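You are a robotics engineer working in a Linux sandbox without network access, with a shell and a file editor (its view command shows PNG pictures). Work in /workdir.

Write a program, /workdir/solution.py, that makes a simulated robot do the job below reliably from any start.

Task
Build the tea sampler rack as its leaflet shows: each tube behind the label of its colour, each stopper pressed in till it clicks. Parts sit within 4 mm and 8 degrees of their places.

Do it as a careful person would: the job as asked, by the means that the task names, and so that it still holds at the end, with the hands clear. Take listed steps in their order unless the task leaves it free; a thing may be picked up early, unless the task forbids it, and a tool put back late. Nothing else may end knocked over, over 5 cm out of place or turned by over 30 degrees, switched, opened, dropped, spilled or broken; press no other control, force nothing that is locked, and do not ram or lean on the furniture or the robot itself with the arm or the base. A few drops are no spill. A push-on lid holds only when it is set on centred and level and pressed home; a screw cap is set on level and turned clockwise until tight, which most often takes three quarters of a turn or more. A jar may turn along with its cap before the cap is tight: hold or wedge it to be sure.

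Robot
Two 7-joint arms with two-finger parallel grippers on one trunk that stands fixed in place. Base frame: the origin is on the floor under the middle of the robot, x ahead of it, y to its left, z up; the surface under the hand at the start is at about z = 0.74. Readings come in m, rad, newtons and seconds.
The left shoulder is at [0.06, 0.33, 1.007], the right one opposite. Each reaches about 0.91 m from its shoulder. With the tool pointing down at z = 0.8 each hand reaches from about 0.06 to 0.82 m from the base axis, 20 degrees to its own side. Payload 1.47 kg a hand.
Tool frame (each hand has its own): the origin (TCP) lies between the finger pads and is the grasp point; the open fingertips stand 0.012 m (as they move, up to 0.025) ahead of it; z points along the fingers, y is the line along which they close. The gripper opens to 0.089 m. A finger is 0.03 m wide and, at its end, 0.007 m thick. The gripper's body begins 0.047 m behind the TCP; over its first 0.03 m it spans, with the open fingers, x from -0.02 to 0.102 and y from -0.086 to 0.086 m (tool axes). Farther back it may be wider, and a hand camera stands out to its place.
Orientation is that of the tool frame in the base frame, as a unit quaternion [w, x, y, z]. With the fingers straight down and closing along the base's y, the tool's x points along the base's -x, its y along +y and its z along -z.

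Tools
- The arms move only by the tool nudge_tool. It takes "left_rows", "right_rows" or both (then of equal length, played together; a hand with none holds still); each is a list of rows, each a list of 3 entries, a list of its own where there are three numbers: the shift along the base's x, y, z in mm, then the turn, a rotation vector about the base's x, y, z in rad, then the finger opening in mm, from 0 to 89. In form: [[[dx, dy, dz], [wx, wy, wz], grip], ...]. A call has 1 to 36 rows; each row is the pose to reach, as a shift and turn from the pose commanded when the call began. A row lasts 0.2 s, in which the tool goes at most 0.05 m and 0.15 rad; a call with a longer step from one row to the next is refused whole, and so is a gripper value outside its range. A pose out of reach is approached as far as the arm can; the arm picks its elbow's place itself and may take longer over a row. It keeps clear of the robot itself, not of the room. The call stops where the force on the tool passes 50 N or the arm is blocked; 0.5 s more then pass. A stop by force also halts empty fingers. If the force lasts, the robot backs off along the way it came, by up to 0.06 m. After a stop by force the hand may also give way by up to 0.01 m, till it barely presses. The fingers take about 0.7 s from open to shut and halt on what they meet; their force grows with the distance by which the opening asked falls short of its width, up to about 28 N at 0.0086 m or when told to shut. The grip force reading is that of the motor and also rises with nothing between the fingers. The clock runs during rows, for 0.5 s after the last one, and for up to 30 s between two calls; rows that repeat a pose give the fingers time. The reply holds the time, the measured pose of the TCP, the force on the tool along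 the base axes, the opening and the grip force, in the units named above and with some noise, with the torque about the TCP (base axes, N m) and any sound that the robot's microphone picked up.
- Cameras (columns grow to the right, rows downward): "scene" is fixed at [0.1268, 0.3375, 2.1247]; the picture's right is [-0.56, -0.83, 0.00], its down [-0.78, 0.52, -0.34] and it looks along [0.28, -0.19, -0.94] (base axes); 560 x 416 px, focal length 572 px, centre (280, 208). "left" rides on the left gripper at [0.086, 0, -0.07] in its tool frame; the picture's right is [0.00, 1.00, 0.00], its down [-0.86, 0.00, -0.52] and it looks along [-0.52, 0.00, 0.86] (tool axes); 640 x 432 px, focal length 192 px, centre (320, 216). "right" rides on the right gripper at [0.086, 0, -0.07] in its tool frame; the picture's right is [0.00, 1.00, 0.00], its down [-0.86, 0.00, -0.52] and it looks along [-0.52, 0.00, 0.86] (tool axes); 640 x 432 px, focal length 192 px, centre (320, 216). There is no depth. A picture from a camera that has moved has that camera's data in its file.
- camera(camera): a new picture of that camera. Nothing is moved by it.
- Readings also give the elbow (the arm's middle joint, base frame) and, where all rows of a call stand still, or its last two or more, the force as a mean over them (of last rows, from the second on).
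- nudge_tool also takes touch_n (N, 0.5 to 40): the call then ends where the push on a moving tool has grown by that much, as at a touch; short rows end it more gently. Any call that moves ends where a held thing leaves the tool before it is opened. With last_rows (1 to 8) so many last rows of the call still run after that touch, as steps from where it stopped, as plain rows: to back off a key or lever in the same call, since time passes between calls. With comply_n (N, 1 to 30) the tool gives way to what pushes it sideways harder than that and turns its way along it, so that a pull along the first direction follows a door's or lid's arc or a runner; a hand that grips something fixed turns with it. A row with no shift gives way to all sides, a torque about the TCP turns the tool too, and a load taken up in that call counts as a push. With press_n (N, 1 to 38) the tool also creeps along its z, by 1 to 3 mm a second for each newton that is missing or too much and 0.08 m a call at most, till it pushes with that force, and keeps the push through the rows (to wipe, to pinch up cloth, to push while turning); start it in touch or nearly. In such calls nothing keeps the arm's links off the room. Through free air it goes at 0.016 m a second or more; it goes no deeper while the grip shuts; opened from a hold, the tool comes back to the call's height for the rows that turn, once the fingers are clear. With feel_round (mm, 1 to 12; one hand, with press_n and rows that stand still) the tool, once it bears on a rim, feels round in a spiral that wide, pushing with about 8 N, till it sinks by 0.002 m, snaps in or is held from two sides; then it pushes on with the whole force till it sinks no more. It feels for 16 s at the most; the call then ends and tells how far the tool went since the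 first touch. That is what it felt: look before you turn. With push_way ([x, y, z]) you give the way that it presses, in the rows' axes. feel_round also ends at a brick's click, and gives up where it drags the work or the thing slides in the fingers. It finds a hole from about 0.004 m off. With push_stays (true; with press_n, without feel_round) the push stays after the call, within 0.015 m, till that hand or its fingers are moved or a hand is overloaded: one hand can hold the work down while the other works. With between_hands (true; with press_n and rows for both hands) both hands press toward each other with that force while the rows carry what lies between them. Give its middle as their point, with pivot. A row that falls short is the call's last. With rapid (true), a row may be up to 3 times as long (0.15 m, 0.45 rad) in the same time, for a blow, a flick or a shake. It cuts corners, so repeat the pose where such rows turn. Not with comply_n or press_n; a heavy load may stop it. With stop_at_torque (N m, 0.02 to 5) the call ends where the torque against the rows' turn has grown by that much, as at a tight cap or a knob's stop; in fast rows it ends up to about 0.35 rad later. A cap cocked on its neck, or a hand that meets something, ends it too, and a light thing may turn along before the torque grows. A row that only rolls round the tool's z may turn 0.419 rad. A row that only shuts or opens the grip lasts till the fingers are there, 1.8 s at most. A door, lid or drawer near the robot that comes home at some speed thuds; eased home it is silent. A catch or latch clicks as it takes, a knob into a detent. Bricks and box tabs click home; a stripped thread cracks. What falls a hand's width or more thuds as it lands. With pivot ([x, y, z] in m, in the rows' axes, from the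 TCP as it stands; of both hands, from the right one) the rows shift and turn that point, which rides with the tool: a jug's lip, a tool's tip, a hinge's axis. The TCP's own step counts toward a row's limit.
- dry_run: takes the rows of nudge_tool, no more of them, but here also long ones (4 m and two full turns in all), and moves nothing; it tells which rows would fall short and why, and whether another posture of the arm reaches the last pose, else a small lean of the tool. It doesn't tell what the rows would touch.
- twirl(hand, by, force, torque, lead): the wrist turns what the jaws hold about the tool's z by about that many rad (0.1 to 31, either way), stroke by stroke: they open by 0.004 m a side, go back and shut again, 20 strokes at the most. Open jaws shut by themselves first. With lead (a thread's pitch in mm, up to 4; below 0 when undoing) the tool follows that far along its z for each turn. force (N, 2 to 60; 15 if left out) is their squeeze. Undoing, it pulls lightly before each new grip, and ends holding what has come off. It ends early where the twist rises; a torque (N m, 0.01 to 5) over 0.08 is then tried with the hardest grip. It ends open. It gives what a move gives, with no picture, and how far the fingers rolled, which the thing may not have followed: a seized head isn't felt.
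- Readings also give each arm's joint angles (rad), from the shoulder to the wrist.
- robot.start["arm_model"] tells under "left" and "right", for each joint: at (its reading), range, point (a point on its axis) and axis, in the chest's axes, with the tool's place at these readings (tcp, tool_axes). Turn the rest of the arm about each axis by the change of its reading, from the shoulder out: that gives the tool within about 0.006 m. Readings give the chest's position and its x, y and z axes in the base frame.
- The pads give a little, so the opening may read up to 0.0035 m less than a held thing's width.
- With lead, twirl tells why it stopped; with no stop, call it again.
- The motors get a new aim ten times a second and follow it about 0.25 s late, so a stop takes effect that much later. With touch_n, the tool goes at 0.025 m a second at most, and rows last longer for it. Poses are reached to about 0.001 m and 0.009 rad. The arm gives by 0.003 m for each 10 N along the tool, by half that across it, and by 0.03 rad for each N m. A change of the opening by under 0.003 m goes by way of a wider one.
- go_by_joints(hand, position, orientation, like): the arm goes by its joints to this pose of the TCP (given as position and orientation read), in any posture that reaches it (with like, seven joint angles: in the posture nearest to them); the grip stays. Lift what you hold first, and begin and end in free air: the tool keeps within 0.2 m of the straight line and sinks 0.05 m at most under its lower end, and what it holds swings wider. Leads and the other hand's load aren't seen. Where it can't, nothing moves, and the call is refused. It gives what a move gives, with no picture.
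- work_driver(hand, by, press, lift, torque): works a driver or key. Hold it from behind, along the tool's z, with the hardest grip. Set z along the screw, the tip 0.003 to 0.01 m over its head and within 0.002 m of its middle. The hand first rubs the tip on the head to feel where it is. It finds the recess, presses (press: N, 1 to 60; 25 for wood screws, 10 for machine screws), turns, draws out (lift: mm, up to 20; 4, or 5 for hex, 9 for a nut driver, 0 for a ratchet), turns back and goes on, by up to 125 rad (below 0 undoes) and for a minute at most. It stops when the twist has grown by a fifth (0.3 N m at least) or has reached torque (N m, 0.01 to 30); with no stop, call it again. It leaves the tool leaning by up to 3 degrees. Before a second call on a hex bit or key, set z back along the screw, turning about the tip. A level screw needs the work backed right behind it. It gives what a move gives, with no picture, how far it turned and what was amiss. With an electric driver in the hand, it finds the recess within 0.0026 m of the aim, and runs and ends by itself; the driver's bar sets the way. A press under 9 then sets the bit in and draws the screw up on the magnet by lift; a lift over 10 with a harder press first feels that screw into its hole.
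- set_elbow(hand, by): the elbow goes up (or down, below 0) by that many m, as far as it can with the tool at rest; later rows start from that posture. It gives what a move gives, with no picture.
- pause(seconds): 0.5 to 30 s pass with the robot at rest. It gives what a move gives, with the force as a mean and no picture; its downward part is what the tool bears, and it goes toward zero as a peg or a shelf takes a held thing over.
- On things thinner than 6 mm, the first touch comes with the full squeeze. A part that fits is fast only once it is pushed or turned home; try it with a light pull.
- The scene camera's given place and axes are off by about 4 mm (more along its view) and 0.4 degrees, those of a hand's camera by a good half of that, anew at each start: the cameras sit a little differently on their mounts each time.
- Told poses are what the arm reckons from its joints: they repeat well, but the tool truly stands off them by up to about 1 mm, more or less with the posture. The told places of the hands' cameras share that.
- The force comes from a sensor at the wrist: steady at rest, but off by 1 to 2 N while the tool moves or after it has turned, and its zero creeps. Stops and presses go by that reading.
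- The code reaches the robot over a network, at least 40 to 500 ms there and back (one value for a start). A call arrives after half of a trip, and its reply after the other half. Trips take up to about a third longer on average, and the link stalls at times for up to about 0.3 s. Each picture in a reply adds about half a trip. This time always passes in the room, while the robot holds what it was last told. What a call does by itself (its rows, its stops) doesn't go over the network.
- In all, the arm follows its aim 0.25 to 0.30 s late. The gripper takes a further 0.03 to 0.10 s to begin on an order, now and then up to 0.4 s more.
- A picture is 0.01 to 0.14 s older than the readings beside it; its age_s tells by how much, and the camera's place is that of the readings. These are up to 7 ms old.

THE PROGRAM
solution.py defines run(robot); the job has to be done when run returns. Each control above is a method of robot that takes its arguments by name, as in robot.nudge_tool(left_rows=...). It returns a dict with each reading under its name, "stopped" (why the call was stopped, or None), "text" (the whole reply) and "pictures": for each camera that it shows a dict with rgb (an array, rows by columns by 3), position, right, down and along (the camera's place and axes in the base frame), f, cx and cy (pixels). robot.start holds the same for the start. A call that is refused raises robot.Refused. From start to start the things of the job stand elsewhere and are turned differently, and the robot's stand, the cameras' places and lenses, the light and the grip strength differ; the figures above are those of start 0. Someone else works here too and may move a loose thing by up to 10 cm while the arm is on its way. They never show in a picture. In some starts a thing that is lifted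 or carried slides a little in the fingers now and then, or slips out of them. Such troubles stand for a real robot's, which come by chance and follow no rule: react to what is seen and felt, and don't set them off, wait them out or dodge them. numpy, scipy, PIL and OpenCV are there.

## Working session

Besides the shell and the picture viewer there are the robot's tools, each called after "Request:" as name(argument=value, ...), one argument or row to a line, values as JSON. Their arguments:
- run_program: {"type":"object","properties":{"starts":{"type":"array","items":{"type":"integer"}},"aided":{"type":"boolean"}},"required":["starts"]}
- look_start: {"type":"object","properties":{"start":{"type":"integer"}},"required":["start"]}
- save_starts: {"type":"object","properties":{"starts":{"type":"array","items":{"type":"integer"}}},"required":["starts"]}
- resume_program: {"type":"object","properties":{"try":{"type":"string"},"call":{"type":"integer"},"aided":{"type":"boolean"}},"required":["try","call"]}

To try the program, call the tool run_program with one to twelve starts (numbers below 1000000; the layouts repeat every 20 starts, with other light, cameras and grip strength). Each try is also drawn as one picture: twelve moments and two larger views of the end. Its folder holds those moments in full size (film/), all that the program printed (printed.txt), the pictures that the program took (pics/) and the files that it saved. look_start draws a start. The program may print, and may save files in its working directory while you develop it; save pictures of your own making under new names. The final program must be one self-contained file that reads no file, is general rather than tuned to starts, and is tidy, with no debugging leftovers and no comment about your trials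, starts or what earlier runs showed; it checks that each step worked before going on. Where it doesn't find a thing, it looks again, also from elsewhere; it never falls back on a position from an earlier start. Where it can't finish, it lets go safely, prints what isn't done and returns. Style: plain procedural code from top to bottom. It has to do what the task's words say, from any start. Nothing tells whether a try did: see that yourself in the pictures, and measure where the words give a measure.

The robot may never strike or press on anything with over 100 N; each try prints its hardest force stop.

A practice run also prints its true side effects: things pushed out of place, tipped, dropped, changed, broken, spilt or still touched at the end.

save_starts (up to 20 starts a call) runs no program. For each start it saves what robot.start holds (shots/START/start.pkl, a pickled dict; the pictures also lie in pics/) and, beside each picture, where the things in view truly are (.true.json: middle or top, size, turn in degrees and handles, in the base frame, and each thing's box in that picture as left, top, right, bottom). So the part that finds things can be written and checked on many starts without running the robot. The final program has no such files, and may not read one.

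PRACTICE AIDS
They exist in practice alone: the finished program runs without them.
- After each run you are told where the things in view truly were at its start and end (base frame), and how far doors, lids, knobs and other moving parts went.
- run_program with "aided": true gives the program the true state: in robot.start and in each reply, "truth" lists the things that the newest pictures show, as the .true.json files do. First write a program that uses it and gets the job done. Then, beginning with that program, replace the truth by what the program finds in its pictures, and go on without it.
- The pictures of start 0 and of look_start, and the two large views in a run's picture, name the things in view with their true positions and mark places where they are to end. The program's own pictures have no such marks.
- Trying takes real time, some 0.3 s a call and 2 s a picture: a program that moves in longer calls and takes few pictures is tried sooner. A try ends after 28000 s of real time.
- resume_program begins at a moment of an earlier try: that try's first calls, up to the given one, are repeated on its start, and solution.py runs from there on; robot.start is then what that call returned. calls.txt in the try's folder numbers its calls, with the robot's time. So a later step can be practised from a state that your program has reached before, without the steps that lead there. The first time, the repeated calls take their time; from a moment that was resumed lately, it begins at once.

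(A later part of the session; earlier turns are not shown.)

```bash
cd /workdir && sed -n 1220,1600p solution.py
```

```text
        (point, yaw, lean), cost = plan_grasp(hand, part)
        if cost > 10:
            raise Trouble(f"the {hand} hand cannot get at the {kind}")
        go_over(robot, hand, point + rise, yaw, lean)
        if not refit(look(robot, hand), part):
            raise Trouble(f"the {kind} is not where it was")
        pose = min((pose for pose, _ in grasp_poses(part)), key=lambda pose: pose_gap(pose, (point, yaw, lean)))
        if np.linalg.norm(pose[0] - point) < 0.008 and abs(pose[1] - yaw) < 0.1:
            break
    else:
        raise Trouble(f"the {kind} is seen in a new place each time")
    lift_elbow(robot, hand)
    aimed_at = part["origin"]
    check_move(hand, travel(robot, hand, [(pose[0] + 0.7 * rise, *pose[1:]), pose], 0.005, touch_n=5))
    if not refit(look(robot, hand), part) or np.linalg.norm(part["origin"] - aimed_at) > 0.006:
        raise Trouble(f"the {kind} is not between the fingers")
    set_grip(robot, hand, 0.0)
    state["loose"] = [other for other in state["loose"] if other is not part]
    if "hole" in part:
        state["taken"][part["colour"]] = part["hole"]
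    if abs(opening(hand) - SIZE[kind][1]) > 0.004:
        raise Trouble(f"the fingers did not close on the {kind}")
    point, axes = tool_pose(hand)
    up = part["axes"][:, 2] @ axes
    state["held"] = {**make_part(kind, (part["origin"] - point) @ axes * [1, 0, 1], 0.0, np.arctan2(up[0], up[2])),
                     "hand": hand, "colour": part.get("colour")}
    check_move(hand, travel(robot, hand, [aimed_pose(hand, 0.04)], 0.015))


# ---------------------------------------------------------------- setting down and fitting in

def holding_pose(origin, yaw):
    """The hand's pose that has the held part ready to be let go, with its origin here."""
    lean, _ = resting_lean(state["held"]["kind"], state["held"]["axes"][:, 2])
    return origin - tool_axes(yaw, lean) @ state["held"]["origin"], yaw, lean


def place_yaws(seat):
    """Along the rack; for a post any that keeps the camera on the side where it sees the foot."""
    if seat["kind"] != "post":
        return yaws_along(yaw_of(seat), np.pi)
    outward = unit(seat["origin"] - state["foot"]["origin"])
    return [yaw for yaw in yaws_along(yaw_of(seat), np.pi / 12) if heading(yaw) @ outward > 0.1]


def plan_place(hand, seat):
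    kind = seat["kind"]
    choices = [((on_part(seat, 0, 0, GRASP[kind]), yaw, 0.0), 0.0) for yaw in place_yaws(seat)]
    return best_pose(hand, choices, SIZE[kind][1] + 0.014, all_but(None), DEPTH[kind] + 0.04)


def listen(hand, reply):
    """Notes a click, and raises Trouble if the fingers have lost their load."""
    state["clicked"] |= "snap" in str(reply.get("heard"))
    if opening(hand) < SIZE[state["held"]["kind"]][1] - 0.012:
        check_move(hand, reply)


def lower(robot, origin, yaw, force):
    """Lowers the held part toward this place till it meets something; tells how far above it stopped."""
    hand = state["held"]["hand"]
    point, yaw, lean = holding_pose(origin, yaw)
    sag = placed(state["held"]["origin"], aimed_pose(hand)) - held_parts(hand)[0]["origin"]
    reply = travel(robot, hand, [(point + sag * [0.5, 0.5, 0], yaw, lean)], 0.0025, touch_n=force)
    listen(hand, reply)
    return held_parts(hand)[0]["origin"][2] - origin[2]


def let_go(robot):
    """Opens the fingers a little and lifts them clear of the part."""
    hand, kind = state["held"]["hand"], state["held"]["kind"]
    state["held"] = None
    set_grip(robot, hand, SIZE[kind][1] + 0.014)
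    state["clicked"] |= "snap" in str(state["reply"].get("heard"))
    travel(robot, hand, [aimed_pose(hand, hover_height(kind))], 0.02)
    if np.linalg.norm(tool_pose(hand)[0] - aimed_pose(hand)[0]) > 0.002:  # pressing shifts the commanded pose
        state["aim"][hand]["point"] = tool_pose(hand)[0]


def push_home(robot, seat, yaw):
    """Pushes the held part into its seat: gently, then firmly, then feeling round for the hole. Tells how far short it ends."""
    hand, kind = state["held"]["hand"], state["held"]["kind"]
    beyond = 0.004 if kind == "stopper" else 0.002  # the arm gives
    for force in (5, 10):
        short = lower(robot, seat["origin"] - beyond * UP, yaw, force) - beyond
        if state["clicked"] or (short < 0.003 and kind != "stopper"):
            return short
    if short > 0.004:
        listen(hand, send(robot, hand, [aimed_pose(hand)] * 3, press_n=10, feel_round=3, push_way=[0, 0, -1]))
    return held_parts(hand)[0]["origin"][2] - seat["origin"][2]


def press_stopper(robot, hand, seat):
    """Presses with the shut fingertips on a stopper in its tube's mouth, till it clicks or proves to be all the way in."""
    (_, yaw, _), _ = plan_place(hand, seat)
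    top = on_part(seat, 0, 0, SIZE["stopper"][2] + fingertip(0.0))
    park(robot, OTHER[hand])
    go_over(robot, hand, top + 0.03 * UP, yaw)
    set_grip(robot, hand, 0.0)
    reply = travel(robot, hand, [(top - 0.006 * UP, yaw, 0.0)], 0.002, touch_n=20)
    home = "snap" in str(reply.get("heard")) or (tool_pose(hand)[0][2] < top[2] + 0.001 and reply[hand + "_force"][2] > 3)
    travel(robot, hand, [(top + 0.03 * UP, yaw, 0.0)], 0.01)
    set_grip(robot, hand, jaw_gap("stopper"))
    if not home:
        raise Trouble("the stopper does not click in")


def fit_in(robot, slot):
    """Carries the held part over its seat, aims it by a look at the rack from there, pushes it home and checks how it sits."""
    hand, kind = state["held"]["hand"], state["held"]["kind"]
    (_, yaw, _), _ = plan_place(hand, seat_of(kind, slot))
    for _ in range(4):
        aimed = seat_of(kind, slot)
        origin = aimed["origin"] + (DEPTH[kind] + 0.015) * UP
        if kind == "rail":  # it would hide the foot
            aside = 0.07 * aimed["axes"][:, 1]
            origin = at_height(origin - np.sign(aside[0]) * aside, CRUISE)
        point, yaw, lean = holding_pose(origin, yaw)
        go_over(robot, hand, within_reach(hand, point, 0.004), yaw, lean)
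        view = look(robot, hand)
        if not fit_rack([without(view, held_parts(hand))]):
            raise Trouble("the rack is not where it was")
        seat = seat_of(kind, slot)
        yaw += wrap(yaw_of(seat) - yaw_of(aimed))
        if np.linalg.norm(seat["origin"] - aimed["origin"]) < 0.005:
            break
    if kind == "rail":
        go_over(robot, hand, *holding_pose(seat["origin"] + (DEPTH[kind] + 0.015) * UP, yaw))
    lower(robot, seat["origin"] + (DEPTH[kind] + 0.004) * UP, yaw, 4)
    state["clicked"] = False
    may_lack = DEPTH[kind] - 0.002 if kind == "stopper" else 0.004  # a stopper pulled back would lift its tube
    if push_home(robot, seat, yaw) > may_lack:
        raise Trouble(f"the {kind} does not go in")
    let_go(robot)
    if kind == "stopper" and not state["clicked"]:
        press_stopper(robot, hand, seat)
    view = look(robot, hand)
    seen = sits_in_place([view], kind, slot)
    state["built"].append((kind, slot))
    if not seen:
        raise Trouble(f"the {kind} needs a closer look")


def plan_set_down(takers):
    """A free place for the held part amid those where parts have stood, in reach of one of these hands; and the yaw for it."""
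    held = state["held"]
    hand, kind = held["hand"], held["kind"]
    stood = np.array(state["table spots"])
    spots = np.concatenate([(stood[:, None] + share * (stood - stood[:, None])).reshape(-1, 3) for share in (0.25, 0.5)])
    spots = 0.02 * np.unique(np.round(spots / 0.02), axis=0) * [1, 1, 0] + TABLE * UP
    body = placed(corners(held), holding_pose(np.zeros(3), 0.0))
    lift = -body[:, 2].min() * UP
    choices = []
    for yaw in np.arange(12) * np.pi / 6:
        points = spots[:, None] + placed(corners(held), holding_pose(lift, yaw))
        room = np.min([distance_to(other, points) for other in all_but(None)] + [distance_to_leaflet(points)], axis=(0, 2))
        for spot, gap in zip(spots, room):
            spare = max(spare_reach(taker, spot + 0.2 * UP) for taker in takers)
            cost = 40 * max(0, 0.07 - gap) + 100 * max(0, 0.03 - spare) + 2 * np.linalg.norm(spot - tool_pose(hand)[0])
            point, _, lean = holding_pose(spot + lift, yaw)
            for way in (yaw + 2 * np.pi * np.arange(-2, 2) if gap > 0.01 else []):
                choices.append(((point, way, lean), cost + 0.1 * abs(way - aimed_pose(hand)[1])))
    pose, cost = best_pose(hand, choices, jaw_gap(kind), all_but(None), hover_height(kind))
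    return placed(held["origin"], pose), pose[1]


def set_down(robot, takers):
    """Puts the held part on the table, upright if it can be turned so, and returns it as a loose part."""
    hand = state["held"]["hand"]
    origin, yaw = plan_set_down(takers)
    point, yaw, lean = holding_pose(origin + 0.025 * UP, yaw)
    if abs(lean - aimed_pose(hand)[2]) > 0.4:
        over = (point, yaw, np.median([lean, aimed_pose(hand)[2], 0.0]))
        go_over(robot, hand, at_height(point, clear_heights(hand, [over])[0]), *over[1:])
    go_over(robot, hand, point, yaw, lean)
    if lower(robot, origin - 0.008 * UP, yaw, 3) > 0.025 or "blocked" in str(state["reply"]["stopped"]):
        check_move(hand, state["reply"])
    part = {key: held_parts(hand)[0][key] for key in ("kind", "origin", "axes", "colour")}
    state["loose"].append(part)
    let_go(robot)
    unbend_wrist(robot, hand)
    if abs(aimed_pose(hand)[2]) > 0.4:
        upright = (aimed_pose(hand)[0], yaw, 0.0)
        go_over(robot, hand, at_height(upright[0], clear_heights(hand, [upright])[0]), yaw)
    return part


def stand_on_table(part):
    part.update(make_part(part["kind"], at_height(part["origin"], TABLE), yaw_of(part)))
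    part.pop("stray", None)


# ---------------------------------------------------------------- the job

def settle(part):
    """Rids a pose of errors that the part could not rest with: it bears on the ground, and is tilted only by what it leans on."""
    kind, others = part["kind"], all_but(part)
    if kind in ROUND:
        tilt = np.arccos(np.clip(part["axes"][2, 2], -1, 1))
        on_side = STOPPER_ON_SIDE if kind == "stopper" and tilt < 1.4 else np.pi / 2
        resting = 0.0 if tilt < 0.75 else on_side if tilt < 2.3 else np.pi
        if abs(resting - tilt) < 0.09 or min(distance_to(other, corners(part)).min() for other in others) > 0.006:
            height = np.mean(ROUND[kind][0][:2])
            part.update(make_part(kind, on_part(part, 0, 0, height), yaw_of(part), resting))
            part["origin"] = on_part(part, 0, 0, -height)
    tilted = kind in ROUND and abs(part["axes"][2, 2]) < 0.99
    gap = over_ground(underside(kind, part["origin"], part["axes"][:, 2]) if tilted else corners(part), others).min()
    if gap < 0.006:
        part["origin"] = part["origin"] - gap * UP


def inspect(robot, part):
    """Finds how a stray lies from three close views, and returns those."""
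    point = at_height(middle_of(part), CRUISE + 0.025)
    hand = nearer_hand(point)
    park(robot, OTHER[hand])
    state["aim"][hand]["grip"] = 0.06
    turns = sorted((0.5, 1.7, 2.9), reverse=bool(wrist_turn(hand, point, aimed_pose(hand)[1]) > 1.7))
    views = [look_from(robot, hand, point, turn) for turn in turns]
    found = find_stray(views, part, (point - 0.08, point + 0.08), 0.5)
    if found is None:
        state["bare spots"].append(middle_of(part))
        raise Trouble(f"there is no {part['kind']} where one seemed to be")
    part.update(found)
    settle(part)
    return views


def brush_clear(robot, part):
    """Rolls a stray that is hemmed in toward free room, under the tips of the shut fingers."""
    others, body = all_but(part), corners(part)

    def hemmed_in(shift):
        gaps = [distance_to(other, body + shift).min() for other in others] + [distance_to_leaflet(body + shift).min()]
        inward = np.linalg.norm(middle_of(part) + shift - np.mean(state["table spots"], axis=0))
        return np.exp(-np.array(gaps) / 0.02).sum() + 2 * inward

    way = min(map(heading, np.arange(24) * np.pi / 12), key=lambda way: hemmed_in(0.005 * way) + hemmed_in(0.02 * way))
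    low, high, radius, _ = ROUND.get(part["kind"], [(0.0, 0.01, 0.005, None)])[0]
    choices = []
    for yaw, lean, share in product(yaws_along(0.0, np.pi / 12), (0.0, -0.4, 0.4), (0.5, 0.15, 0.85)):
        axes = tool_axes(yaw, lean)
        point = on_part(part, 0, 0, low + share * (high - low)) - (radius + fingertip(0.0)) * axes[:, 2]
        choices.append(((point, yaw, lean), 4 * abs(lean) + abs(share - 0.5) + 2 * abs(way @ axes[:, 1])))
    plans = {hand: best_pose(hand, choices, 0.0, others, 0.04) for hand in SIDE}
    hand = min(SIDE, key=lambda h: plans[h][1])
    (point, yaw, lean), cost = plans[hand]
    if cost > 10:
        raise Trouble(f"no hand gets at the {part['kind']}")
    park(robot, OTHER[hand])
    state["aim"][hand]["grip"] = 0.0
    go_over(robot, hand, point + 0.025 * UP, yaw, lean)
    if travel(robot, hand, [(point - 0.005 * UP, yaw, lean)], 0.0025, touch_n=3)["stopped"]:
        point = aimed_pose(hand, -0.001)[0]
        stroke = min(0.014 / max(abs(way @ tool_axes(yaw)[:, 1]), 0.1), 0.03) * way
        travel(robot, hand, [(point, yaw, lean)], 0.002)
        shifts = [share * stroke + max(share - 1, 0) * 0.015 * UP for share in (0.2, 0.45, 0.7, 1, 1.3, 1.6)]
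        follow(robot, hand, [(point + shift, yaw, lean) for shift in shifts])
    travel(robot, hand, [aimed_pose(hand, 0.04)], 0.015)
    part["origin"] = part["origin"] + 0.02 * way


def retrieve(robot, part):
    """Takes a part that is not as it should be one step toward standing on the table or sitting in the rack."""
    views = inspect(robot, part)
    kind, upright = part["kind"], part["axes"][2, 2]
    for slot in [slot for step_kind, slot in steps_left() if step_kind == kind]:
        seat = seat_of(kind, slot)
        miss = middle_of(part) - middle_of(seat)
        if not alike(part, seat) or np.hypot(*miss[:2]) > 0.007 or abs(miss[2]) > 0.016:
            continue
        if kind == "stopper" and upright > 0.8:
            press_stopper(robot, min(SIDE, key=lambda hand: plan_place(hand, seat)[1]), seat)
        elif kind == "stopper" or (kind == "rail" and steps_left()[0] != RAIL_STEP) or not sits_in_place(views, kind, slot):
            continue
        state["loose"] = [other for other in state["loose"] if other is not part]
        return state["built"].append((kind, slot))
    if upright > (0.999 if kind == "rail" else 0.97) and middle_of(part)[2] < TABLE + SIZE[kind][2] / 2 + 0.004:
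        part["origin"] = middle_of(part)
        return stand_on_table(part)
    costs = {hand: plan_grasp(hand, part)[1] for hand in SIDE}
    if min(costs.values()) > 10:
        return brush_clear(robot, part)
    pick_up(robot, min(SIDE, key=costs.get), part)
    set_down(robot, SIDE)["stray"] = True


def build_in(robot, kind, slot):
    """Fetches a part with a hand that reaches its seat, passing it across the table if need be, and fits it in."""
    seat = seat_of(kind, slot)
    parts = [part for part in state["loose"] if alike(part, seat)]
    if not parts:
        raise Trouble(f"no loose {kind} is to be seen")
    placing = {hand: plan_place(hand, seat)[1] + 0.3 * (hand != state["last hand"]) for hand in SIDE}
    passing = {hand: 5 + placing[OTHER[hand]] for hand in SIDE}
    hand, part = min(product(SIDE, parts), key=lambda pair: plan_grasp(*pair)[1] + min(placing[pair[0]], passing[pair[0]]))
    pick_up(robot, hand, part)
    if passing[hand] < placing[hand]:
        hand = OTHER[hand]
        part = set_down(robot, [hand])
        stand_on_table(part)
        pick_up(robot, hand, part)
    state["last hand"] = hand
    fit_in(robot, slot)


def back_off(robot):
    """After a mishap: frees empty fingers, and rises straight up."""
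    for hand in SIDE:
        if not held_parts(hand) and opening(hand) < 0.035:
            set_grip(robot, hand, opening(hand) + 0.014)
        point, yaw, lean = aimed_pose(hand)
        height = clear_heights(hand, [aimed_pose(hand)])[0]
        if height > point[2]:
            travel(robot, hand, [(at_height(point, height), yaw, lean)], 0.015)
        unbend_wrist(robot, hand)


def next_move(robot):
    """Does the one thing that is due now."""
    strays = [part for part in state["loose"] if "stray" in part]
    if state["held"]:
        set_down(robot, SIDE)["stray"] = True
    elif not state["labels"]:
        first_survey(robot)
    elif not state["surveyed"]:
        survey(robot)
    elif strays:
        retrieve(robot, max(strays, key=lambda part: part.get("score", 1.0)))
    elif steps_left():
        build_in(robot, *steps_left()[0])
    else:
        check_rack(robot)
        state["done"] = not steps_left()


def attempt(robot, move):
    """Makes a move, after backing off from a mishap in the one before; tells whether all went well."""
    try:
        if state["mishap"]:
            state.update(mishap=False, surveyed=False)
            back_off(robot)
        move(robot)
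    except (Trouble, robot.Refused) as trouble:
        print(f"Trouble: {trouble}.")
        state["mishap"] = True
        state["awkward"] += [(hand, *aimed_pose(hand)[:2]) for hand in SIDE]
    return not state["mishap"]


def clear_hands(robot):
    if state["held"]:
        set_down(robot, SIDE)
    for hand in SIDE:
        point, yaw, _ = aimed_pose(hand)
        go_over(robot, hand, within_reach(hand, at_height(point, 1.06)), yaw)


def run(robot):
    """Works through the leaflet, one checked move at a time, till the rack is built or nothing gets on any more."""
    state.update({"reply": robot.start, "aim": {hand: {"grip": robot.start[hand + "_opening"]} for hand in SIDE},
                  "correction": {hand: np.zeros(6) for hand in SIDE}, "white": {}, "overviews": 0,
                  "surveyed": False, "mishap": False, "foot": None, "labels": None, "back": 0.55, "table spots": [],
                  "bare spots": [], "background": [], "built": [], "loose": [], "taken": {}, "held": None,
                  "awkward": [], "last hand": None, "clicked": False, "done": False})
    for hand in SIDE:
        aim_at_reading(hand)
    most_built, moves_in_vain = 0, 0
    while not state["done"] and moves_in_vain < 24:
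        attempt(robot, next_move)
        moves_in_vain = 0 if len(state["built"]) > most_built else moves_in_vain + 1
        most_built = max(most_built, len(state["built"]))
    for _ in range(5):
        if attempt(robot, clear_hands):
            break
    if state["done"]:
        print("The rack is built.")
    else:
        print("Not done: " + ", ".join([kind for kind, _ in steps_left()] + ["the last check."]))
```

Request:
run_program(
  starts=[211,220,221,222,223,225,226,227,228,229,230],
  aided=false,
)

```text
start 211: the program ran to its end; ended at 794 s after 311 calls; force stops 0; side effects: none; picture: runs/021_start211/film.png
truly, at the start (base frame, m): slate rack foot middle [0.382, 0.308, 0.751], turned 92.0 degrees; rack post middle [0.485, -0.072, 0.779], turned -128.0 degrees; rack post middle [0.41, -0.072, 0.779], turned -125.0 degrees; rack rail middle [0.555, 0.134, 0.745], turned -55.0 degrees; red sample tube middle [0.611, 0.332, 0.803], turned -63.0 degrees; cream sample tube middle [0.547, 0.334, 0.803], turned -63.0 degrees; green sample tube middle [0.584, 0.385, 0.803], turned -63.0 degrees; yellow sample tube middle [0.521, 0.387, 0.803], turned -63.0 degrees; blue sample tube middle [0.557, 0.439, 0.803], turned -63.0 degrees; tube stopper middle [0.635, -0.128, 0.752], turned -90.0 degrees; tube stopper middle [0.479, -0.125, 0.752], turned -53.0 degrees; tube stopper middle [0.441, -0.259, 0.752], turned -82.0 degrees; tube stopper middle [0.527, -0.199, 0.752], turned -88.0 degrees; tube stopper middle [0.493, -0.266, 0.752], turned -95.0 degrees; filling block middle [0.559, 0.373, 0.754], turned -63.0 degrees; leaflet middle [0.776, 0.414, 0.873], turned -92.0 degrees
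truly, at the end (base frame, m): slate rack foot middle [0.381, 0.305, 0.751], turned 93.0 degrees; rack post middle [0.374, 0.423, 0.787], turned -62.0 degrees; rack post middle [0.387, 0.188, 0.787], turned 53.0 degrees; rack rail middle [0.381, 0.305, 0.817], turned 93.0 degrees; red sample tube middle [0.386, 0.221, 0.805], turned -80.0 degrees; cream sample tube middle [0.383, 0.263, 0.805], turned -87.0 degrees; green sample tube middle [0.381, 0.305, 0.805], turned -87.0 degrees; yellow sample tube middle [0.379, 0.347, 0.805], turned -86.0 degrees; blue sample tube middle [0.377, 0.389, 0.805], turned -86.0 degrees; tube stopper middle [0.377, 0.389, 0.864], turned -43.0 degrees; tube stopper middle [0.386, 0.221, 0.864], turned -6.0 degrees; tube stopper middle [0.383, 0.263, 0.864], turned -4.0 degrees; tube stopper middle [0.379, 0.347, 0.864], turned -9.0 degrees; tube stopper middle [0.381, 0.305, 0.864], turned -17.0 degrees; filling block middle [0.559, 0.373, 0.754], turned -63.0 degrees
Trouble: the left hand fell short of its goal (stopped in row 17 (left hand): the force on the tool changed by as much as was asked; the commanded pose now lies on the row's line, as far along as the tool got).
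The rack is built.

start 220: the program ran to its end; ended at 567 s after 255 calls; force stops 0; side effects: none; picture: runs/021_start220/film.png
truly, at the start (base frame, m): slate rack foot middle [0.411, 0.01, 0.751], turned 65.0 degrees; rack post middle [0.35, -0.17, 0.779], turned -60.0 degrees; rack post middle [0.424, -0.317, 0.779], turned -94.0 degrees; rack rail middle [0.568, -0.015, 0.745], turned -102.0 degrees; red sample tube middle [0.511, 0.231, 0.803], turned -115.0 degrees; cream sample tube middle [0.473, 0.281, 0.803], turned -115.0 degrees; green sample tube middle [0.537, 0.285, 0.803], turned -115.0 degrees; yellow sample tube middle [0.498, 0.336, 0.803], turned -115.0 degrees; blue sample tube middle [0.562, 0.34, 0.803], turned -115.0 degrees; tube stopper middle [0.524, -0.195, 0.752], turned -99.0 degrees; tube stopper middle [0.435, -0.274, 0.752], turned -54.0 degrees; tube stopper middle [0.628, -0.283, 0.752], turned -85.0 degrees; tube stopper middle [0.454, -0.208, 0.752], turned -98.0 degrees; tube stopper middle [0.603, -0.347, 0.752], turned -106.0 degrees; filling block middle [0.511, 0.297, 0.754], turned -115.0 degrees; leaflet middle [0.779, 0.234, 0.873], turned -94.0 degrees
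truly, at the end (base frame, m): slate rack foot middle [0.411, 0.01, 0.751], turned 65.0 degrees; rack post middle [0.461, 0.117, 0.787], turned -10.0 degrees; rack post middle [0.361, -0.097, 0.787], turned -59.0 degrees; rack rail middle [0.412, 0.009, 0.817], turned -115.0 degrees; red sample tube middle [0.376, -0.067, 0.805], turned -115.0 degrees; cream sample tube middle [0.394, -0.028, 0.805], turned -120.0 degrees; green sample tube middle [0.412, 0.01, 0.805], turned -115.0 degrees; yellow sample tube middle [0.43, 0.048, 0.805], turned -115.0 degrees; blue sample tube middle [0.447, 0.085, 0.805], turned -115.0 degrees; tube stopper middle [0.412, 0.01, 0.864], turned -139.0 degrees; tube stopper middle [0.376, -0.067, 0.864], turned -94.0 degrees; tube stopper middle [0.447, 0.085, 0.864], turned 165.0 degrees; tube stopper middle [0.394, -0.028, 0.864], turned -152.0 degrees; tube stopper middle [0.43, 0.048, 0.864], turned 168.0 degrees
Trouble: the right hand fell short of its goal (stopped in row 17 (right hand): the force on the tool changed by as much as was asked; the commanded pose now lies on the row's line, as far along as the tool got).
The rack is built.

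start 221: the program ran to its end; ended at 524 s after 242 calls; force stops 0; side effects: none; picture: runs/021_start221/film.png
truly, at the start (base frame, m): slate rack foot middle [0.275, 0.074, 0.751], turned 94.0 degrees; rack post middle [0.336, -0.245, 0.779], turned -96.0 degrees; rack post middle [0.272, -0.291, 0.779], turned -74.0 degrees; rack rail middle [0.447, -0.151, 0.745], turned -68.0 degrees; red sample tube middle [0.472, 0.156, 0.803], turned -71.0 degrees; cream sample tube middle [0.409, 0.165, 0.803], turned -71.0 degrees; green sample tube middle [0.452, 0.212, 0.803], turned -71.0 degrees; yellow sample tube middle [0.39, 0.222, 0.803], turned -71.0 degrees; blue sample tube middle [0.432, 0.269, 0.803], turned -71.0 degrees; tube stopper middle [0.339, -0.333, 0.752], turned -110.0 degrees; tube stopper middle [0.402, -0.353, 0.752], turned 72.0 degrees; tube stopper middle [0.319, -0.448, 0.752], turned 97.0 degrees; tube stopper middle [0.499, -0.351, 0.752], turned -84.0 degrees; tube stopper middle [0.371, -0.473, 0.752], turned -82.0 degrees; filling block middle [0.426, 0.203, 0.754], turned -71.0 degrees; leaflet middle [0.681, -0.32, 0.873], turned 90.0 degrees
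truly, at the end (base frame, m): slate rack foot middle [0.276, 0.074, 0.751], turned 94.0 degrees; rack post middle [0.285, -0.043, 0.787], turned -62.0 degrees; rack post middle [0.266, 0.192, 0.787], turned 20.0 degrees; rack rail middle [0.276, 0.075, 0.817], turned -86.0 degrees; red sample tube middle [0.283, -0.009, 0.805], turned -86.0 degrees; cream sample tube middle [0.279, 0.033, 0.805], turned -86.0 degrees; green sample tube middle [0.276, 0.074, 0.805], turned -86.0 degrees; yellow sample tube middle [0.273, 0.117, 0.805], turned -85.0 degrees; blue sample tube middle [0.269, 0.158, 0.805], turned -84.0 degrees; tube stopper middle [0.273, 0.117, 0.864], turned -106.0 degrees; tube stopper middle [0.283, -0.009, 0.864], turned 77.0 degrees; tube stopper middle [0.276, 0.074, 0.864], turned 116.0 degrees; tube stopper middle [0.269, 0.158, 0.864], turned -140.0 degrees; tube stopper middle [0.279, 0.033, 0.864], turned -5.0 degrees; filling block middle [0.426, 0.203, 0.754], turned -71.0 degrees; leaflet middle [0.681, -0.32, 0.873], turned 90.0 degrees
The rack is built.

start 222: the program ran to its end; ended at 487 s after 230 calls; force stops 0; side effects: none; picture: runs/021_start222/film.png
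truly, at the start (base frame, m): slate rack foot middle [0.352, -0.031, 0.751], turned 128.0 degrees; rack post middle [0.388, -0.216, 0.779], turned -82.0 degrees; rack post middle [0.307, -0.33, 0.779], turned -117.0 degrees; rack rail middle [0.532, -0.119, 0.745], turned -92.0 degrees; red sample tube middle [0.453, 0.224, 0.803], turned -78.0 degrees; cream sample tube middle [0.392, 0.242, 0.803], turned -78.0 degrees; green sample tube middle [0.441, 0.283, 0.803], turned -78.0 degrees; yellow sample tube middle [0.38, 0.3, 0.803], turned -78.0 degrees; blue sample tube middle [0.428, 0.341, 0.803], turned -78.0 degrees; tube stopper middle [0.367, -0.266, 0.752], turned -78.0 degrees; tube stopper middle [0.446, -0.227, 0.752], turned -105.0 degrees; tube stopper middle [0.413, -0.44, 0.752], turned 156.0 degrees; tube stopper middle [0.439, -0.313, 0.752], turned -115.0 degrees; tube stopper middle [0.478, -0.401, 0.752], turned -54.0 degrees; filling block middle [0.413, 0.277, 0.754], turned -78.0 degrees; leaflet middle [0.709, 0.203, 0.873], turned -94.0 degrees
truly, at the end (base frame, m): slate rack foot middle [0.352, -0.031, 0.751], turned 128.0 degrees; rack post middle [0.28, 0.063, 0.787], turned 174.0 degrees; rack rail middle [0.352, -0.031, 0.817], turned -52.0 degrees; red sample tube middle [0.404, -0.097, 0.805], turned -53.0 degrees; cream sample tube middle [0.378, -0.064, 0.805], turned -52.0 degrees; green sample tube middle [0.352, -0.03, 0.805], turned -52.0 degrees; yellow sample tube middle [0.326, 0.003, 0.805], turned -52.0 degrees; blue sample tube middle [0.301, 0.036, 0.805], turned -52.0 degrees; tube stopper middle [0.352, -0.03, 0.864], turned -55.0 degrees; tube stopper middle [0.326, 0.003, 0.864], turned -112.0 degrees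; tube stopper middle [0.404, -0.097, 0.864], turned -151.0 degrees; tube stopper middle [0.378, -0.064, 0.864], turned -77.0 degrees; tube stopper middle [0.301, 0.036, 0.864], turned -16.0 degrees; filling block middle [0.413, 0.277, 0.754], turned -78.0 degrees; leaflet middle [0.681, -0.27, 0.873], turned 90.0 degrees; mini tea cake middle [0.4, 0.74, 0.75], turned -75.0 degrees
The rack is built.

start 223: the program ran to its end; ended at 462 s after 230 calls; force stops 0; side effects: none; picture: runs/021_start223/film.png
truly, at the start (base frame, m): slate rack foot middle [0.387, 0.004, 0.751], turned -108.0 degrees; rack post middle [0.295, -0.212, 0.779], turned -74.0 degrees; rack post middle [0.394, -0.172, 0.779], turned -59.0 degrees; rack rail middle [0.529, -0.029, 0.745], turned -88.0 degrees; red sample tube middle [0.538, 0.246, 0.803], turned -88.0 degrees; cream sample tube middle [0.482, 0.274, 0.803], turned -88.0 degrees; green sample tube middle [0.537, 0.305, 0.803], turned -88.0 degrees; yellow sample tube middle [0.48, 0.334, 0.803], turned -88.0 degrees; blue sample tube middle [0.535, 0.365, 0.803], turned -88.0 degrees; tube stopper middle [0.399, -0.224, 0.752], turned -57.0 degrees; tube stopper middle [0.464, -0.178, 0.752], turned -69.0 degrees; tube stopper middle [0.542, -0.288, 0.752], turned -121.0 degrees; tube stopper middle [0.34, -0.299, 0.752], turned -103.0 degrees; tube stopper middle [0.402, -0.301, 0.752], turned -152.0 degrees; leaflet middle [0.681, -0.22, 0.873], turned 90.0 degrees; filling block middle [0.509, 0.305, 0.754], turned -88.0 degrees
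truly, at the end (base frame, m): slate rack foot middle [0.387, 0.004, 0.751], turned -108.0 degrees; rack post middle [0.35, -0.108, 0.787], turned -62.0 degrees; rack post middle [0.423, 0.116, 0.787], turned -2.0 degrees; rack rail middle [0.387, 0.004, 0.817], turned -108.0 degrees; red sample tube middle [0.413, 0.084, 0.805], turned -108.0 degrees; cream sample tube middle [0.4, 0.044, 0.805], turned -108.0 degrees; green sample tube middle [0.387, 0.004, 0.805], turned -108.0 degrees; yellow sample tube middle [0.374, -0.036, 0.805], turned -108.0 degrees; blue sample tube middle [0.361, -0.076, 0.805], turned -107.0 degrees; tube stopper middle [0.4, 0.044, 0.864], turned -75.0 degrees; tube stopper middle [0.374, -0.036, 0.864], turned -118.0 degrees; tube stopper middle [0.361, -0.076, 0.864], turned 147.0 degrees; tube stopper middle [0.387, 0.004, 0.864], turned -137.0 degrees; tube stopper middle [0.413, 0.084, 0.864], turned -170.0 degrees; filling block middle [0.509, 0.305, 0.754], turned -88.0 degrees; leaflet middle [0.707, 0.221, 0.873], turned -93.0 degrees
The rack is built.

start 225: the program ran to its end; ended at 501 s after 232 calls; force stops 0; side effects: none; picture: runs/021_start225/film.png
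truly, at the start (base frame, m): slate rack foot middle [0.391, 0.013, 0.751], turned 124.0 degrees; rack post middle [0.37, -0.167, 0.779], turned -92.0 degrees; rack post middle [0.283, -0.231, 0.779], turned -66.0 degrees; rack rail middle [0.535, 0.304, 0.745], turned 87.0 degrees; red sample tube middle [0.44, 0.271, 0.803], turned -56.0 degrees; cream sample tube middle [0.377, 0.265, 0.803], turned -56.0 degrees; green sample tube middle [0.407, 0.321, 0.803], turned -56.0 degrees; yellow sample tube middle [0.343, 0.315, 0.803], turned -56.0 degrees; blue sample tube middle [0.373, 0.371, 0.803], turned -56.0 degrees; tube stopper middle [0.555, -0.146, 0.752], turned -69.0 degrees; tube stopper middle [0.373, -0.257, 0.752], turned -113.0 degrees; tube stopper middle [0.547, -0.329, 0.752], turned -98.0 degrees; tube stopper middle [0.482, -0.181, 0.752], turned -94.0 degrees; tube stopper middle [0.54, -0.203, 0.752], turned -95.0 degrees; filling block middle [0.383, 0.305, 0.754], turned -56.0 degrees; leaflet middle [0.731, -0.17, 0.873], turned 90.0 degrees
truly, at the end (base frame, m): slate rack foot middle [0.391, 0.013, 0.751], turned 124.0 degrees; rack post middle [0.457, -0.084, 0.787], turned -88.0 degrees; rack post middle [0.325, 0.111, 0.787], turned -168.0 degrees; rack rail middle [0.391, 0.013, 0.817], turned 124.0 degrees; red sample tube middle [0.438, -0.056, 0.805], turned -56.0 degrees; cream sample tube middle [0.415, -0.021, 0.805], turned -56.0 degrees; green sample tube middle [0.391, 0.014, 0.805], turned -56.0 degrees; yellow sample tube middle [0.367, 0.048, 0.805], turned -56.0 degrees; blue sample tube middle [0.344, 0.083, 0.805], turned -63.0 degrees; tube stopper middle [0.344, 0.083, 0.864], turned -113.0 degrees; tube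 stopper middle [0.438, -0.056, 0.864], turned -94.0 degrees; tube stopper middle [0.367, 0.048, 0.864], turned -139.0 degrees; tube stopper middle [0.415, -0.021, 0.864], turned -111.0 degrees; tube stopper middle [0.391, 0.014, 0.864], turned -136.0 degrees; leaflet middle [0.731, -0.17, 0.873], turned 90.0 degrees; filling block middle [0.383, 0.305, 0.754], turned -56.0 degrees
The rack is built.

start 226: the program ran to its end; ended at 542 s after 228 calls; force stops 0; side effects: none; picture: runs/021_start226/film.png
truly, at the start (base frame, m): slate rack foot middle [0.37, -0.037, 0.751], turned -103.0 degrees; rack post middle [0.347, -0.227, 0.779], turned -113.0 degrees; rack post middle [0.256, -0.229, 0.779], turned -52.0 degrees; rack rail middle [0.525, -0.002, 0.745], turned 99.0 degrees; red sample tube middle [0.335, 0.223, 0.803], turned -74.0 degrees; cream sample tube middle [0.273, 0.236, 0.803], turned -74.0 degrees; green sample tube middle [0.318, 0.281, 0.803], turned -74.0 degrees; yellow sample tube middle [0.256, 0.294, 0.803], turned -74.0 degrees; blue sample tube middle [0.301, 0.338, 0.803], turned -74.0 degrees; tube stopper middle [0.393, -0.233, 0.752], turned -105.0 degrees; tube stopper middle [0.387, -0.28, 0.752], turned -92.0 degrees; tube stopper middle [0.331, -0.378, 0.752], turned -137.0 degrees; tube stopper middle [0.531, -0.277, 0.752], turned -85.0 degrees; tube stopper middle [0.533, -0.223, 0.752], turned -75.0 degrees; filling block middle [0.291, 0.273, 0.754], turned -74.0 degrees; leaflet middle [0.681, 0.26, 0.873], turned -89.0 degrees
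truly, at the end (base frame, m): slate rack foot middle [0.37, -0.037, 0.751], turned -103.0 degrees; rack post middle [0.396, 0.078, 0.787], turned -80.0 degrees; rack post middle [0.343, -0.152, 0.787], turned -50.0 degrees; rack rail middle [0.37, -0.036, 0.817], turned 77.0 degrees; red sample tube middle [0.389, 0.045, 0.805], turned -103.0 degrees; cream sample tube middle [0.38, 0.004, 0.805], turned -103.0 degrees; green sample tube middle [0.37, -0.037, 0.805], turned -103.0 degrees; yellow sample tube middle [0.36, -0.078, 0.805], turned -103.0 degrees; blue sample tube middle [0.351, -0.119, 0.805], turned -102.0 degrees; tube stopper middle [0.389, 0.045, 0.864], turned -103.0 degrees; tube stopper middle [0.38, 0.004, 0.864], turned -120.0 degrees; tube stopper middle [0.37, -0.037, 0.864], turned -151.0 degrees; tube stopper middle [0.36, -0.078, 0.864], turned -142.0 degrees; tube stopper middle [0.351, -0.119, 0.864], turned -159.0 degrees; filling block middle [0.291, 0.273, 0.754], turned -74.0 degrees; leaflet middle [0.681, 0.26, 0.873], turned -89.0 degrees
The rack is built.

start 227: the program ran to its end; ended at 466 s after 229 calls; force stops 0; side effects: none; picture: runs/021_start227/film.png
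truly, at the start (base frame, m): slate rack foot middle [0.343, -0.094, 0.751], turned -86.0 degrees; rack post middle [0.255, -0.279, 0.779], turned -126.0 degrees; rack post middle [0.244, -0.342, 0.779], turned -71.0 degrees; rack rail middle [0.525, -0.138, 0.745], turned 83.0 degrees; red sample tube middle [0.494, 0.048, 0.803], turned -115.0 degrees; cream sample tube middle [0.456, 0.099, 0.803], turned -115.0 degrees; green sample tube middle [0.519, 0.103, 0.803], turned -115.0 degrees; yellow sample tube middle [0.481, 0.153, 0.803], turned -115.0 degrees; blue sample tube middle [0.544, 0.157, 0.803], turned -115.0 degrees; tube stopper middle [0.302, -0.291, 0.752], turned 6.0 degrees; tube stopper middle [0.521, -0.344, 0.752], turned -95.0 degrees; tube stopper middle [0.321, -0.338, 0.752], turned -93.0 degrees; tube stopper middle [0.452, -0.316, 0.752], turned -111.0 degrees; tube stopper middle [0.398, -0.325, 0.752], turned -127.0 degrees; filling block middle [0.494, 0.114, 0.754], turned -115.0 degrees; leaflet middle [0.72, 0.177, 0.873], turned -90.0 degrees
truly, at the end (base frame, m): slate rack foot middle [0.343, -0.094, 0.751], turned -86.0 degrees; rack post middle [0.335, 0.024, 0.787], turned 89.0 degrees; rack post middle [0.351, -0.211, 0.787], turned -52.0 degrees; rack rail middle [0.343, -0.094, 0.817], turned 94.0 degrees; red sample tube middle [0.338, -0.01, 0.805], turned -87.0 degrees; cream sample tube middle [0.341, -0.052, 0.805], turned -86.0 degrees; green sample tube middle [0.343, -0.094, 0.805], turned -86.0 degrees; yellow sample tube middle [0.346, -0.136, 0.805], turned -86.0 degrees; blue sample tube middle [0.349, -0.178, 0.805], turned -86.0 degrees; tube stopper middle [0.346, -0.136, 0.864], turned -5.0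 degrees; tube stopper middle [0.349, -0.178, 0.864], turned -91.0 degrees; tube stopper middle [0.343, -0.094, 0.864], turned -103.0 degrees; tube stopper middle [0.341, -0.052, 0.864], turned -92.0 degrees; tube stopper middle [0.338, -0.01, 0.864], turned -75.0 degrees; filling block middle [0.494, 0.114, 0.754], turned -115.0 degrees
The rack is built.

start 228: the program ran to its end; ended at 503 s after 235 calls; force stops 0; side effects: none; picture: runs/021_start228/film.png
truly, at the start (base frame, m): slate rack foot middle [0.454, -0.099, 0.751], turned -104.0 degrees; rack post middle [0.342, -0.322, 0.779], turned -93.0 degrees; rack post middle [0.45, -0.304, 0.779], turned -113.0 degrees; rack rail middle [0.28, -0.16, 0.745], turned 92.0 degrees; red sample tube middle [0.39, 0.135, 0.803], turned -113.0 degrees; cream sample tube middle [0.35, 0.184, 0.803], turned -113.0 degrees; green sample tube middle [0.414, 0.19, 0.803], turned -113.0 degrees; yellow sample tube middle [0.374, 0.24, 0.803], turned -113.0 degrees; blue sample tube middle [0.437, 0.246, 0.803], turned -113.0 degrees; tube stopper middle [0.404, -0.283, 0.752], turned 49.0 degrees; tube stopper middle [0.29, -0.34, 0.752], turned -117.0 degrees; tube stopper middle [0.359, -0.376, 0.752], turned -97.0 degrees; tube stopper middle [0.412, -0.4, 0.752], turned -83.0 degrees; tube stopper middle [0.516, -0.322, 0.752], turned -94.0 degrees; filling block middle [0.388, 0.201, 0.754], turned -113.0 degrees; leaflet middle [0.681, -0.32, 0.873], turned 90.0 degrees
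truly, at the end (base frame, m): slate rack foot middle [0.454, -0.099, 0.751], turned -104.0 degrees; rack post middle [0.426, -0.213, 0.787], turned -77.0 degrees; rack post middle [0.482, 0.016, 0.787], turned -52.0 degrees; rack rail middle [0.455, -0.098, 0.817], turned 76.0 degrees; red sample tube middle [0.474, -0.017, 0.805], turned -104.0 degrees; cream sample tube middle [0.464, -0.058, 0.805], turned -104.0 degrees; green sample tube middle [0.454, -0.099, 0.805], turned -104.0 degrees; yellow sample tube middle [0.444, -0.139, 0.805], turned -104.0 degrees; blue sample tube middle [0.434, -0.181, 0.805], turned -104.0 degrees; tube stopper middle [0.444, -0.139, 0.864], turned -144.0 degrees; tube stopper middle [0.454, -0.099, 0.864], turned -132.0 degrees; tube stopper middle [0.464, -0.058, 0.864], turned -112.0 degrees; tube stopper middle [0.474, -0.017, 0.864], turned -24.0 degrees; tube stopper middle [0.434, -0.181, 0.864], turned 177.0 degrees; filling block middle [0.388, 0.201, 0.754], turned -113.0 degrees; leaflet middle [0.71, 0.168, 0.873], turned -94.0 degrees
The rack is built.

start 229: the program ran to its end; ended at 551 s after 229 calls; force stops 0; side effects: none; picture: runs/021_start229/film.png
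truly, at the start (base frame, m): slate rack foot middle [0.502, 0.043, 0.751], turned 55.0 degrees; rack post middle [0.519, -0.127, 0.779], turned -104.0 degrees; rack post middle [0.496, -0.219, 0.779], turned -84.0 degrees; rack rail middle [0.657, 0.111, 0.745], turned -91.0 degrees; red sample tube middle [0.457, 0.289, 0.803], turned -125.0 degrees; cream sample tube middle [0.428, 0.345, 0.803], turned -125.0 degrees; green sample tube middle [0.491, 0.338, 0.803], turned -125.0 degrees; yellow sample tube middle [0.462, 0.394, 0.803], turned -125.0 degrees; blue sample tube middle [0.525, 0.387, 0.803], turned -125.0 degrees; tube stopper middle [0.691, -0.072, 0.752], turned -126.0 degrees; tube stopper middle [0.551, -0.179, 0.752], turned -72.0 degrees; tube stopper middle [0.446, -0.271, 0.752], turned 177.0 degrees; tube stopper middle [0.677, -0.139, 0.752], turned -56.0 degrees; tube stopper middle [0.644, -0.248, 0.752], turned -100.0 degrees; filling block middle [0.468, 0.354, 0.754], turned -125.0 degrees; leaflet middle [0.831, -0.12, 0.873], turned 90.0 degrees
truly, at the end (base frame, m): slate rack foot middle [0.502, 0.043, 0.751], turned 55.0 degrees; rack post middle [0.569, 0.14, 0.787], turned -64.0 degrees; rack post middle [0.435, -0.054, 0.787], turned -59.0 degrees; rack rail middle [0.502, 0.043, 0.817], turned -125.0 degrees; red sample tube middle [0.454, -0.026, 0.805], turned -125.0 degrees; cream sample tube middle [0.478, 0.008, 0.805], turned -124.0 degrees; green sample tube middle [0.502, 0.043, 0.805], turned -124.0 degrees; yellow sample tube middle [0.527, 0.078, 0.805], turned -124.0 degrees; blue sample tube middle [0.55, 0.112, 0.805], turned -124.0 degrees; tube stopper middle [0.55, 0.112, 0.864], turned 125.0 degrees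; tube stopper middle [0.478, 0.008, 0.864], turned -122.0 degrees; tube stopper middle [0.454, -0.026, 0.864], turned 128.0 degrees; tube stopper middle [0.527, 0.078, 0.864], turned -165.0 degrees; tube stopper middle [0.502, 0.043, 0.864], turned -149.0 degrees
The rack is built.

start 230: the program ran to its end; ended at 681 s after 287 calls; force stops 0; side effects: none; picture: runs/021_start230/film.png
truly, at the start (base frame, m): slate rack foot middle [0.476, 0.063, 0.751], turned 70.0 degrees; rack post middle [0.351, -0.176, 0.779], turned -119.0 degrees; rack post middle [0.414, -0.142, 0.779], turned -106.0 degrees; rack rail middle [0.624, -0.008, 0.745], turned -89.0 degrees; red sample tube middle [0.504, 0.285, 0.803], turned -93.0 degrees; cream sample tube middle [0.45, 0.318, 0.803], turned -93.0 degrees; green sample tube middle [0.507, 0.345, 0.803], turned -93.0 degrees; yellow sample tube middle [0.453, 0.378, 0.803], turned -93.0 degrees; blue sample tube middle [0.51, 0.405, 0.803], turned -93.0 degrees; tube stopper middle [0.624, -0.188, 0.752], turned -98.0 degrees; tube stopper middle [0.451, -0.24, 0.752], turned -103.0 degrees; tube stopper middle [0.498, -0.336, 0.752], turned -124.0 degrees; tube stopper middle [0.537, -0.111, 0.752], turned -89.0 degrees; tube stopper middle [0.512, -0.165, 0.752], turned -66.0 degrees; filling block middle [0.479, 0.346, 0.754], turned -93.0 degrees; leaflet middle [0.781, -0.17, 0.873], turned 90.0 degrees
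truly, at the end (base frame, m): slate rack foot middle [0.476, 0.062, 0.751], turned 69.0 degrees; rack post middle [0.434, -0.048, 0.787], turned -109.0 degrees; rack post middle [0.519, 0.172, 0.787], turned -14.0 degrees; rack rail middle [0.477, 0.062, 0.817], turned -111.0 degrees; red sample tube middle [0.447, -0.016, 0.805], turned 69.0 degrees; cream sample tube middle [0.462, 0.023, 0.805], turned -111.0 degrees; green sample tube middle [0.477, 0.062, 0.805], turned -111.0 degrees; yellow sample tube middle [0.492, 0.102, 0.805], turned 69.0 degrees; blue sample tube middle [0.507, 0.141, 0.805], turned 69.0 degrees; tube stopper middle [0.507, 0.141, 0.864], turned 167.0 degrees; tube stopper middle [0.447, -0.016, 0.864], turned -140.0 degrees; tube stopper middle [0.462, 0.023, 0.864], turned -145.0 degrees; tube stopper middle [0.492, 0.102, 0.864], turned -124.0 degrees; tube stopper middle [0.477, 0.062, 0.864], turned -102.0 degrees; filling block middle [0.479, 0.346, 0.754], turned -93.0 degrees; leaflet middle [0.781, -0.17, 0.873], turned 90.0 degrees
Trouble: the post does not go in.
Trouble: the left hand fell short of its goal (out of reach).
The rack is built.
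```

View /workdir/runs/021_start222/film.png

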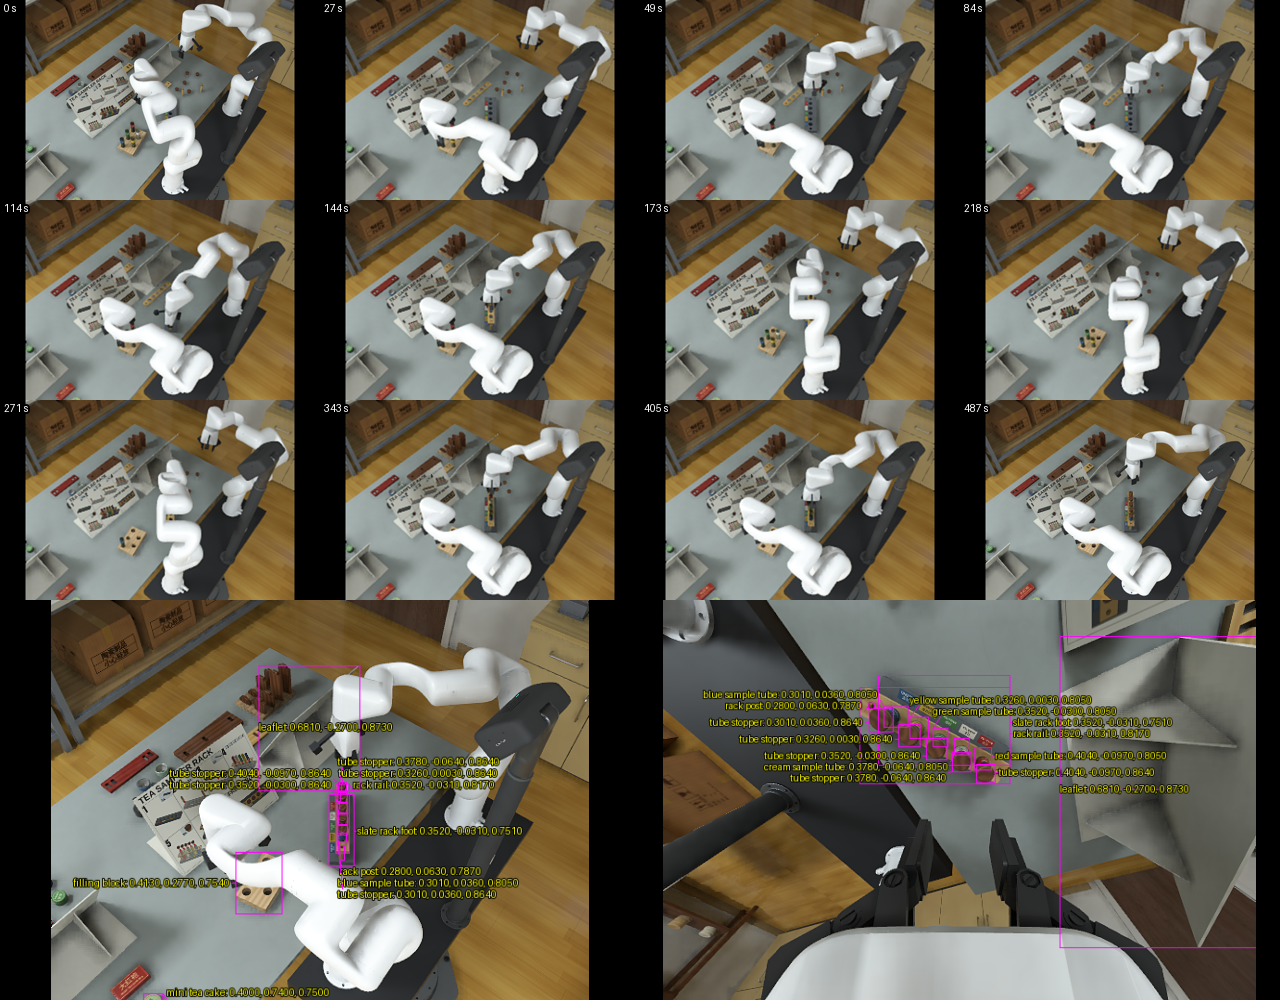

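```bash
cd /workdir; ls runs/021_start220 runs/021_start220/pics | head -30; grep -n -i "stopp" runs/021_start220/calls.txt | head -20; head -5 runs/021_start220/calls.txt
```

```text
runs/021_start220:
calls.txt
film
film.png
pics
printed.txt
solution.py

runs/021_start220/pics:
000_left.json
000_left.png
000_right.json
000_right.png
000_scene.json
000_scene.png
005_left.json
005_left.png
007_left.json
007_left.png
011_right.json
011_right.png
014_right.json
014_right.png
018_left.json
018_left.png
021_left.json
021_left.png
023_left.json
023_left.png
028_right.json
1 3.1 s nudge_tool
2 4.7 s set_elbow
3 6.6 s nudge_tool
4 6.8 s camera
5 9.4 s nudge_tool
```

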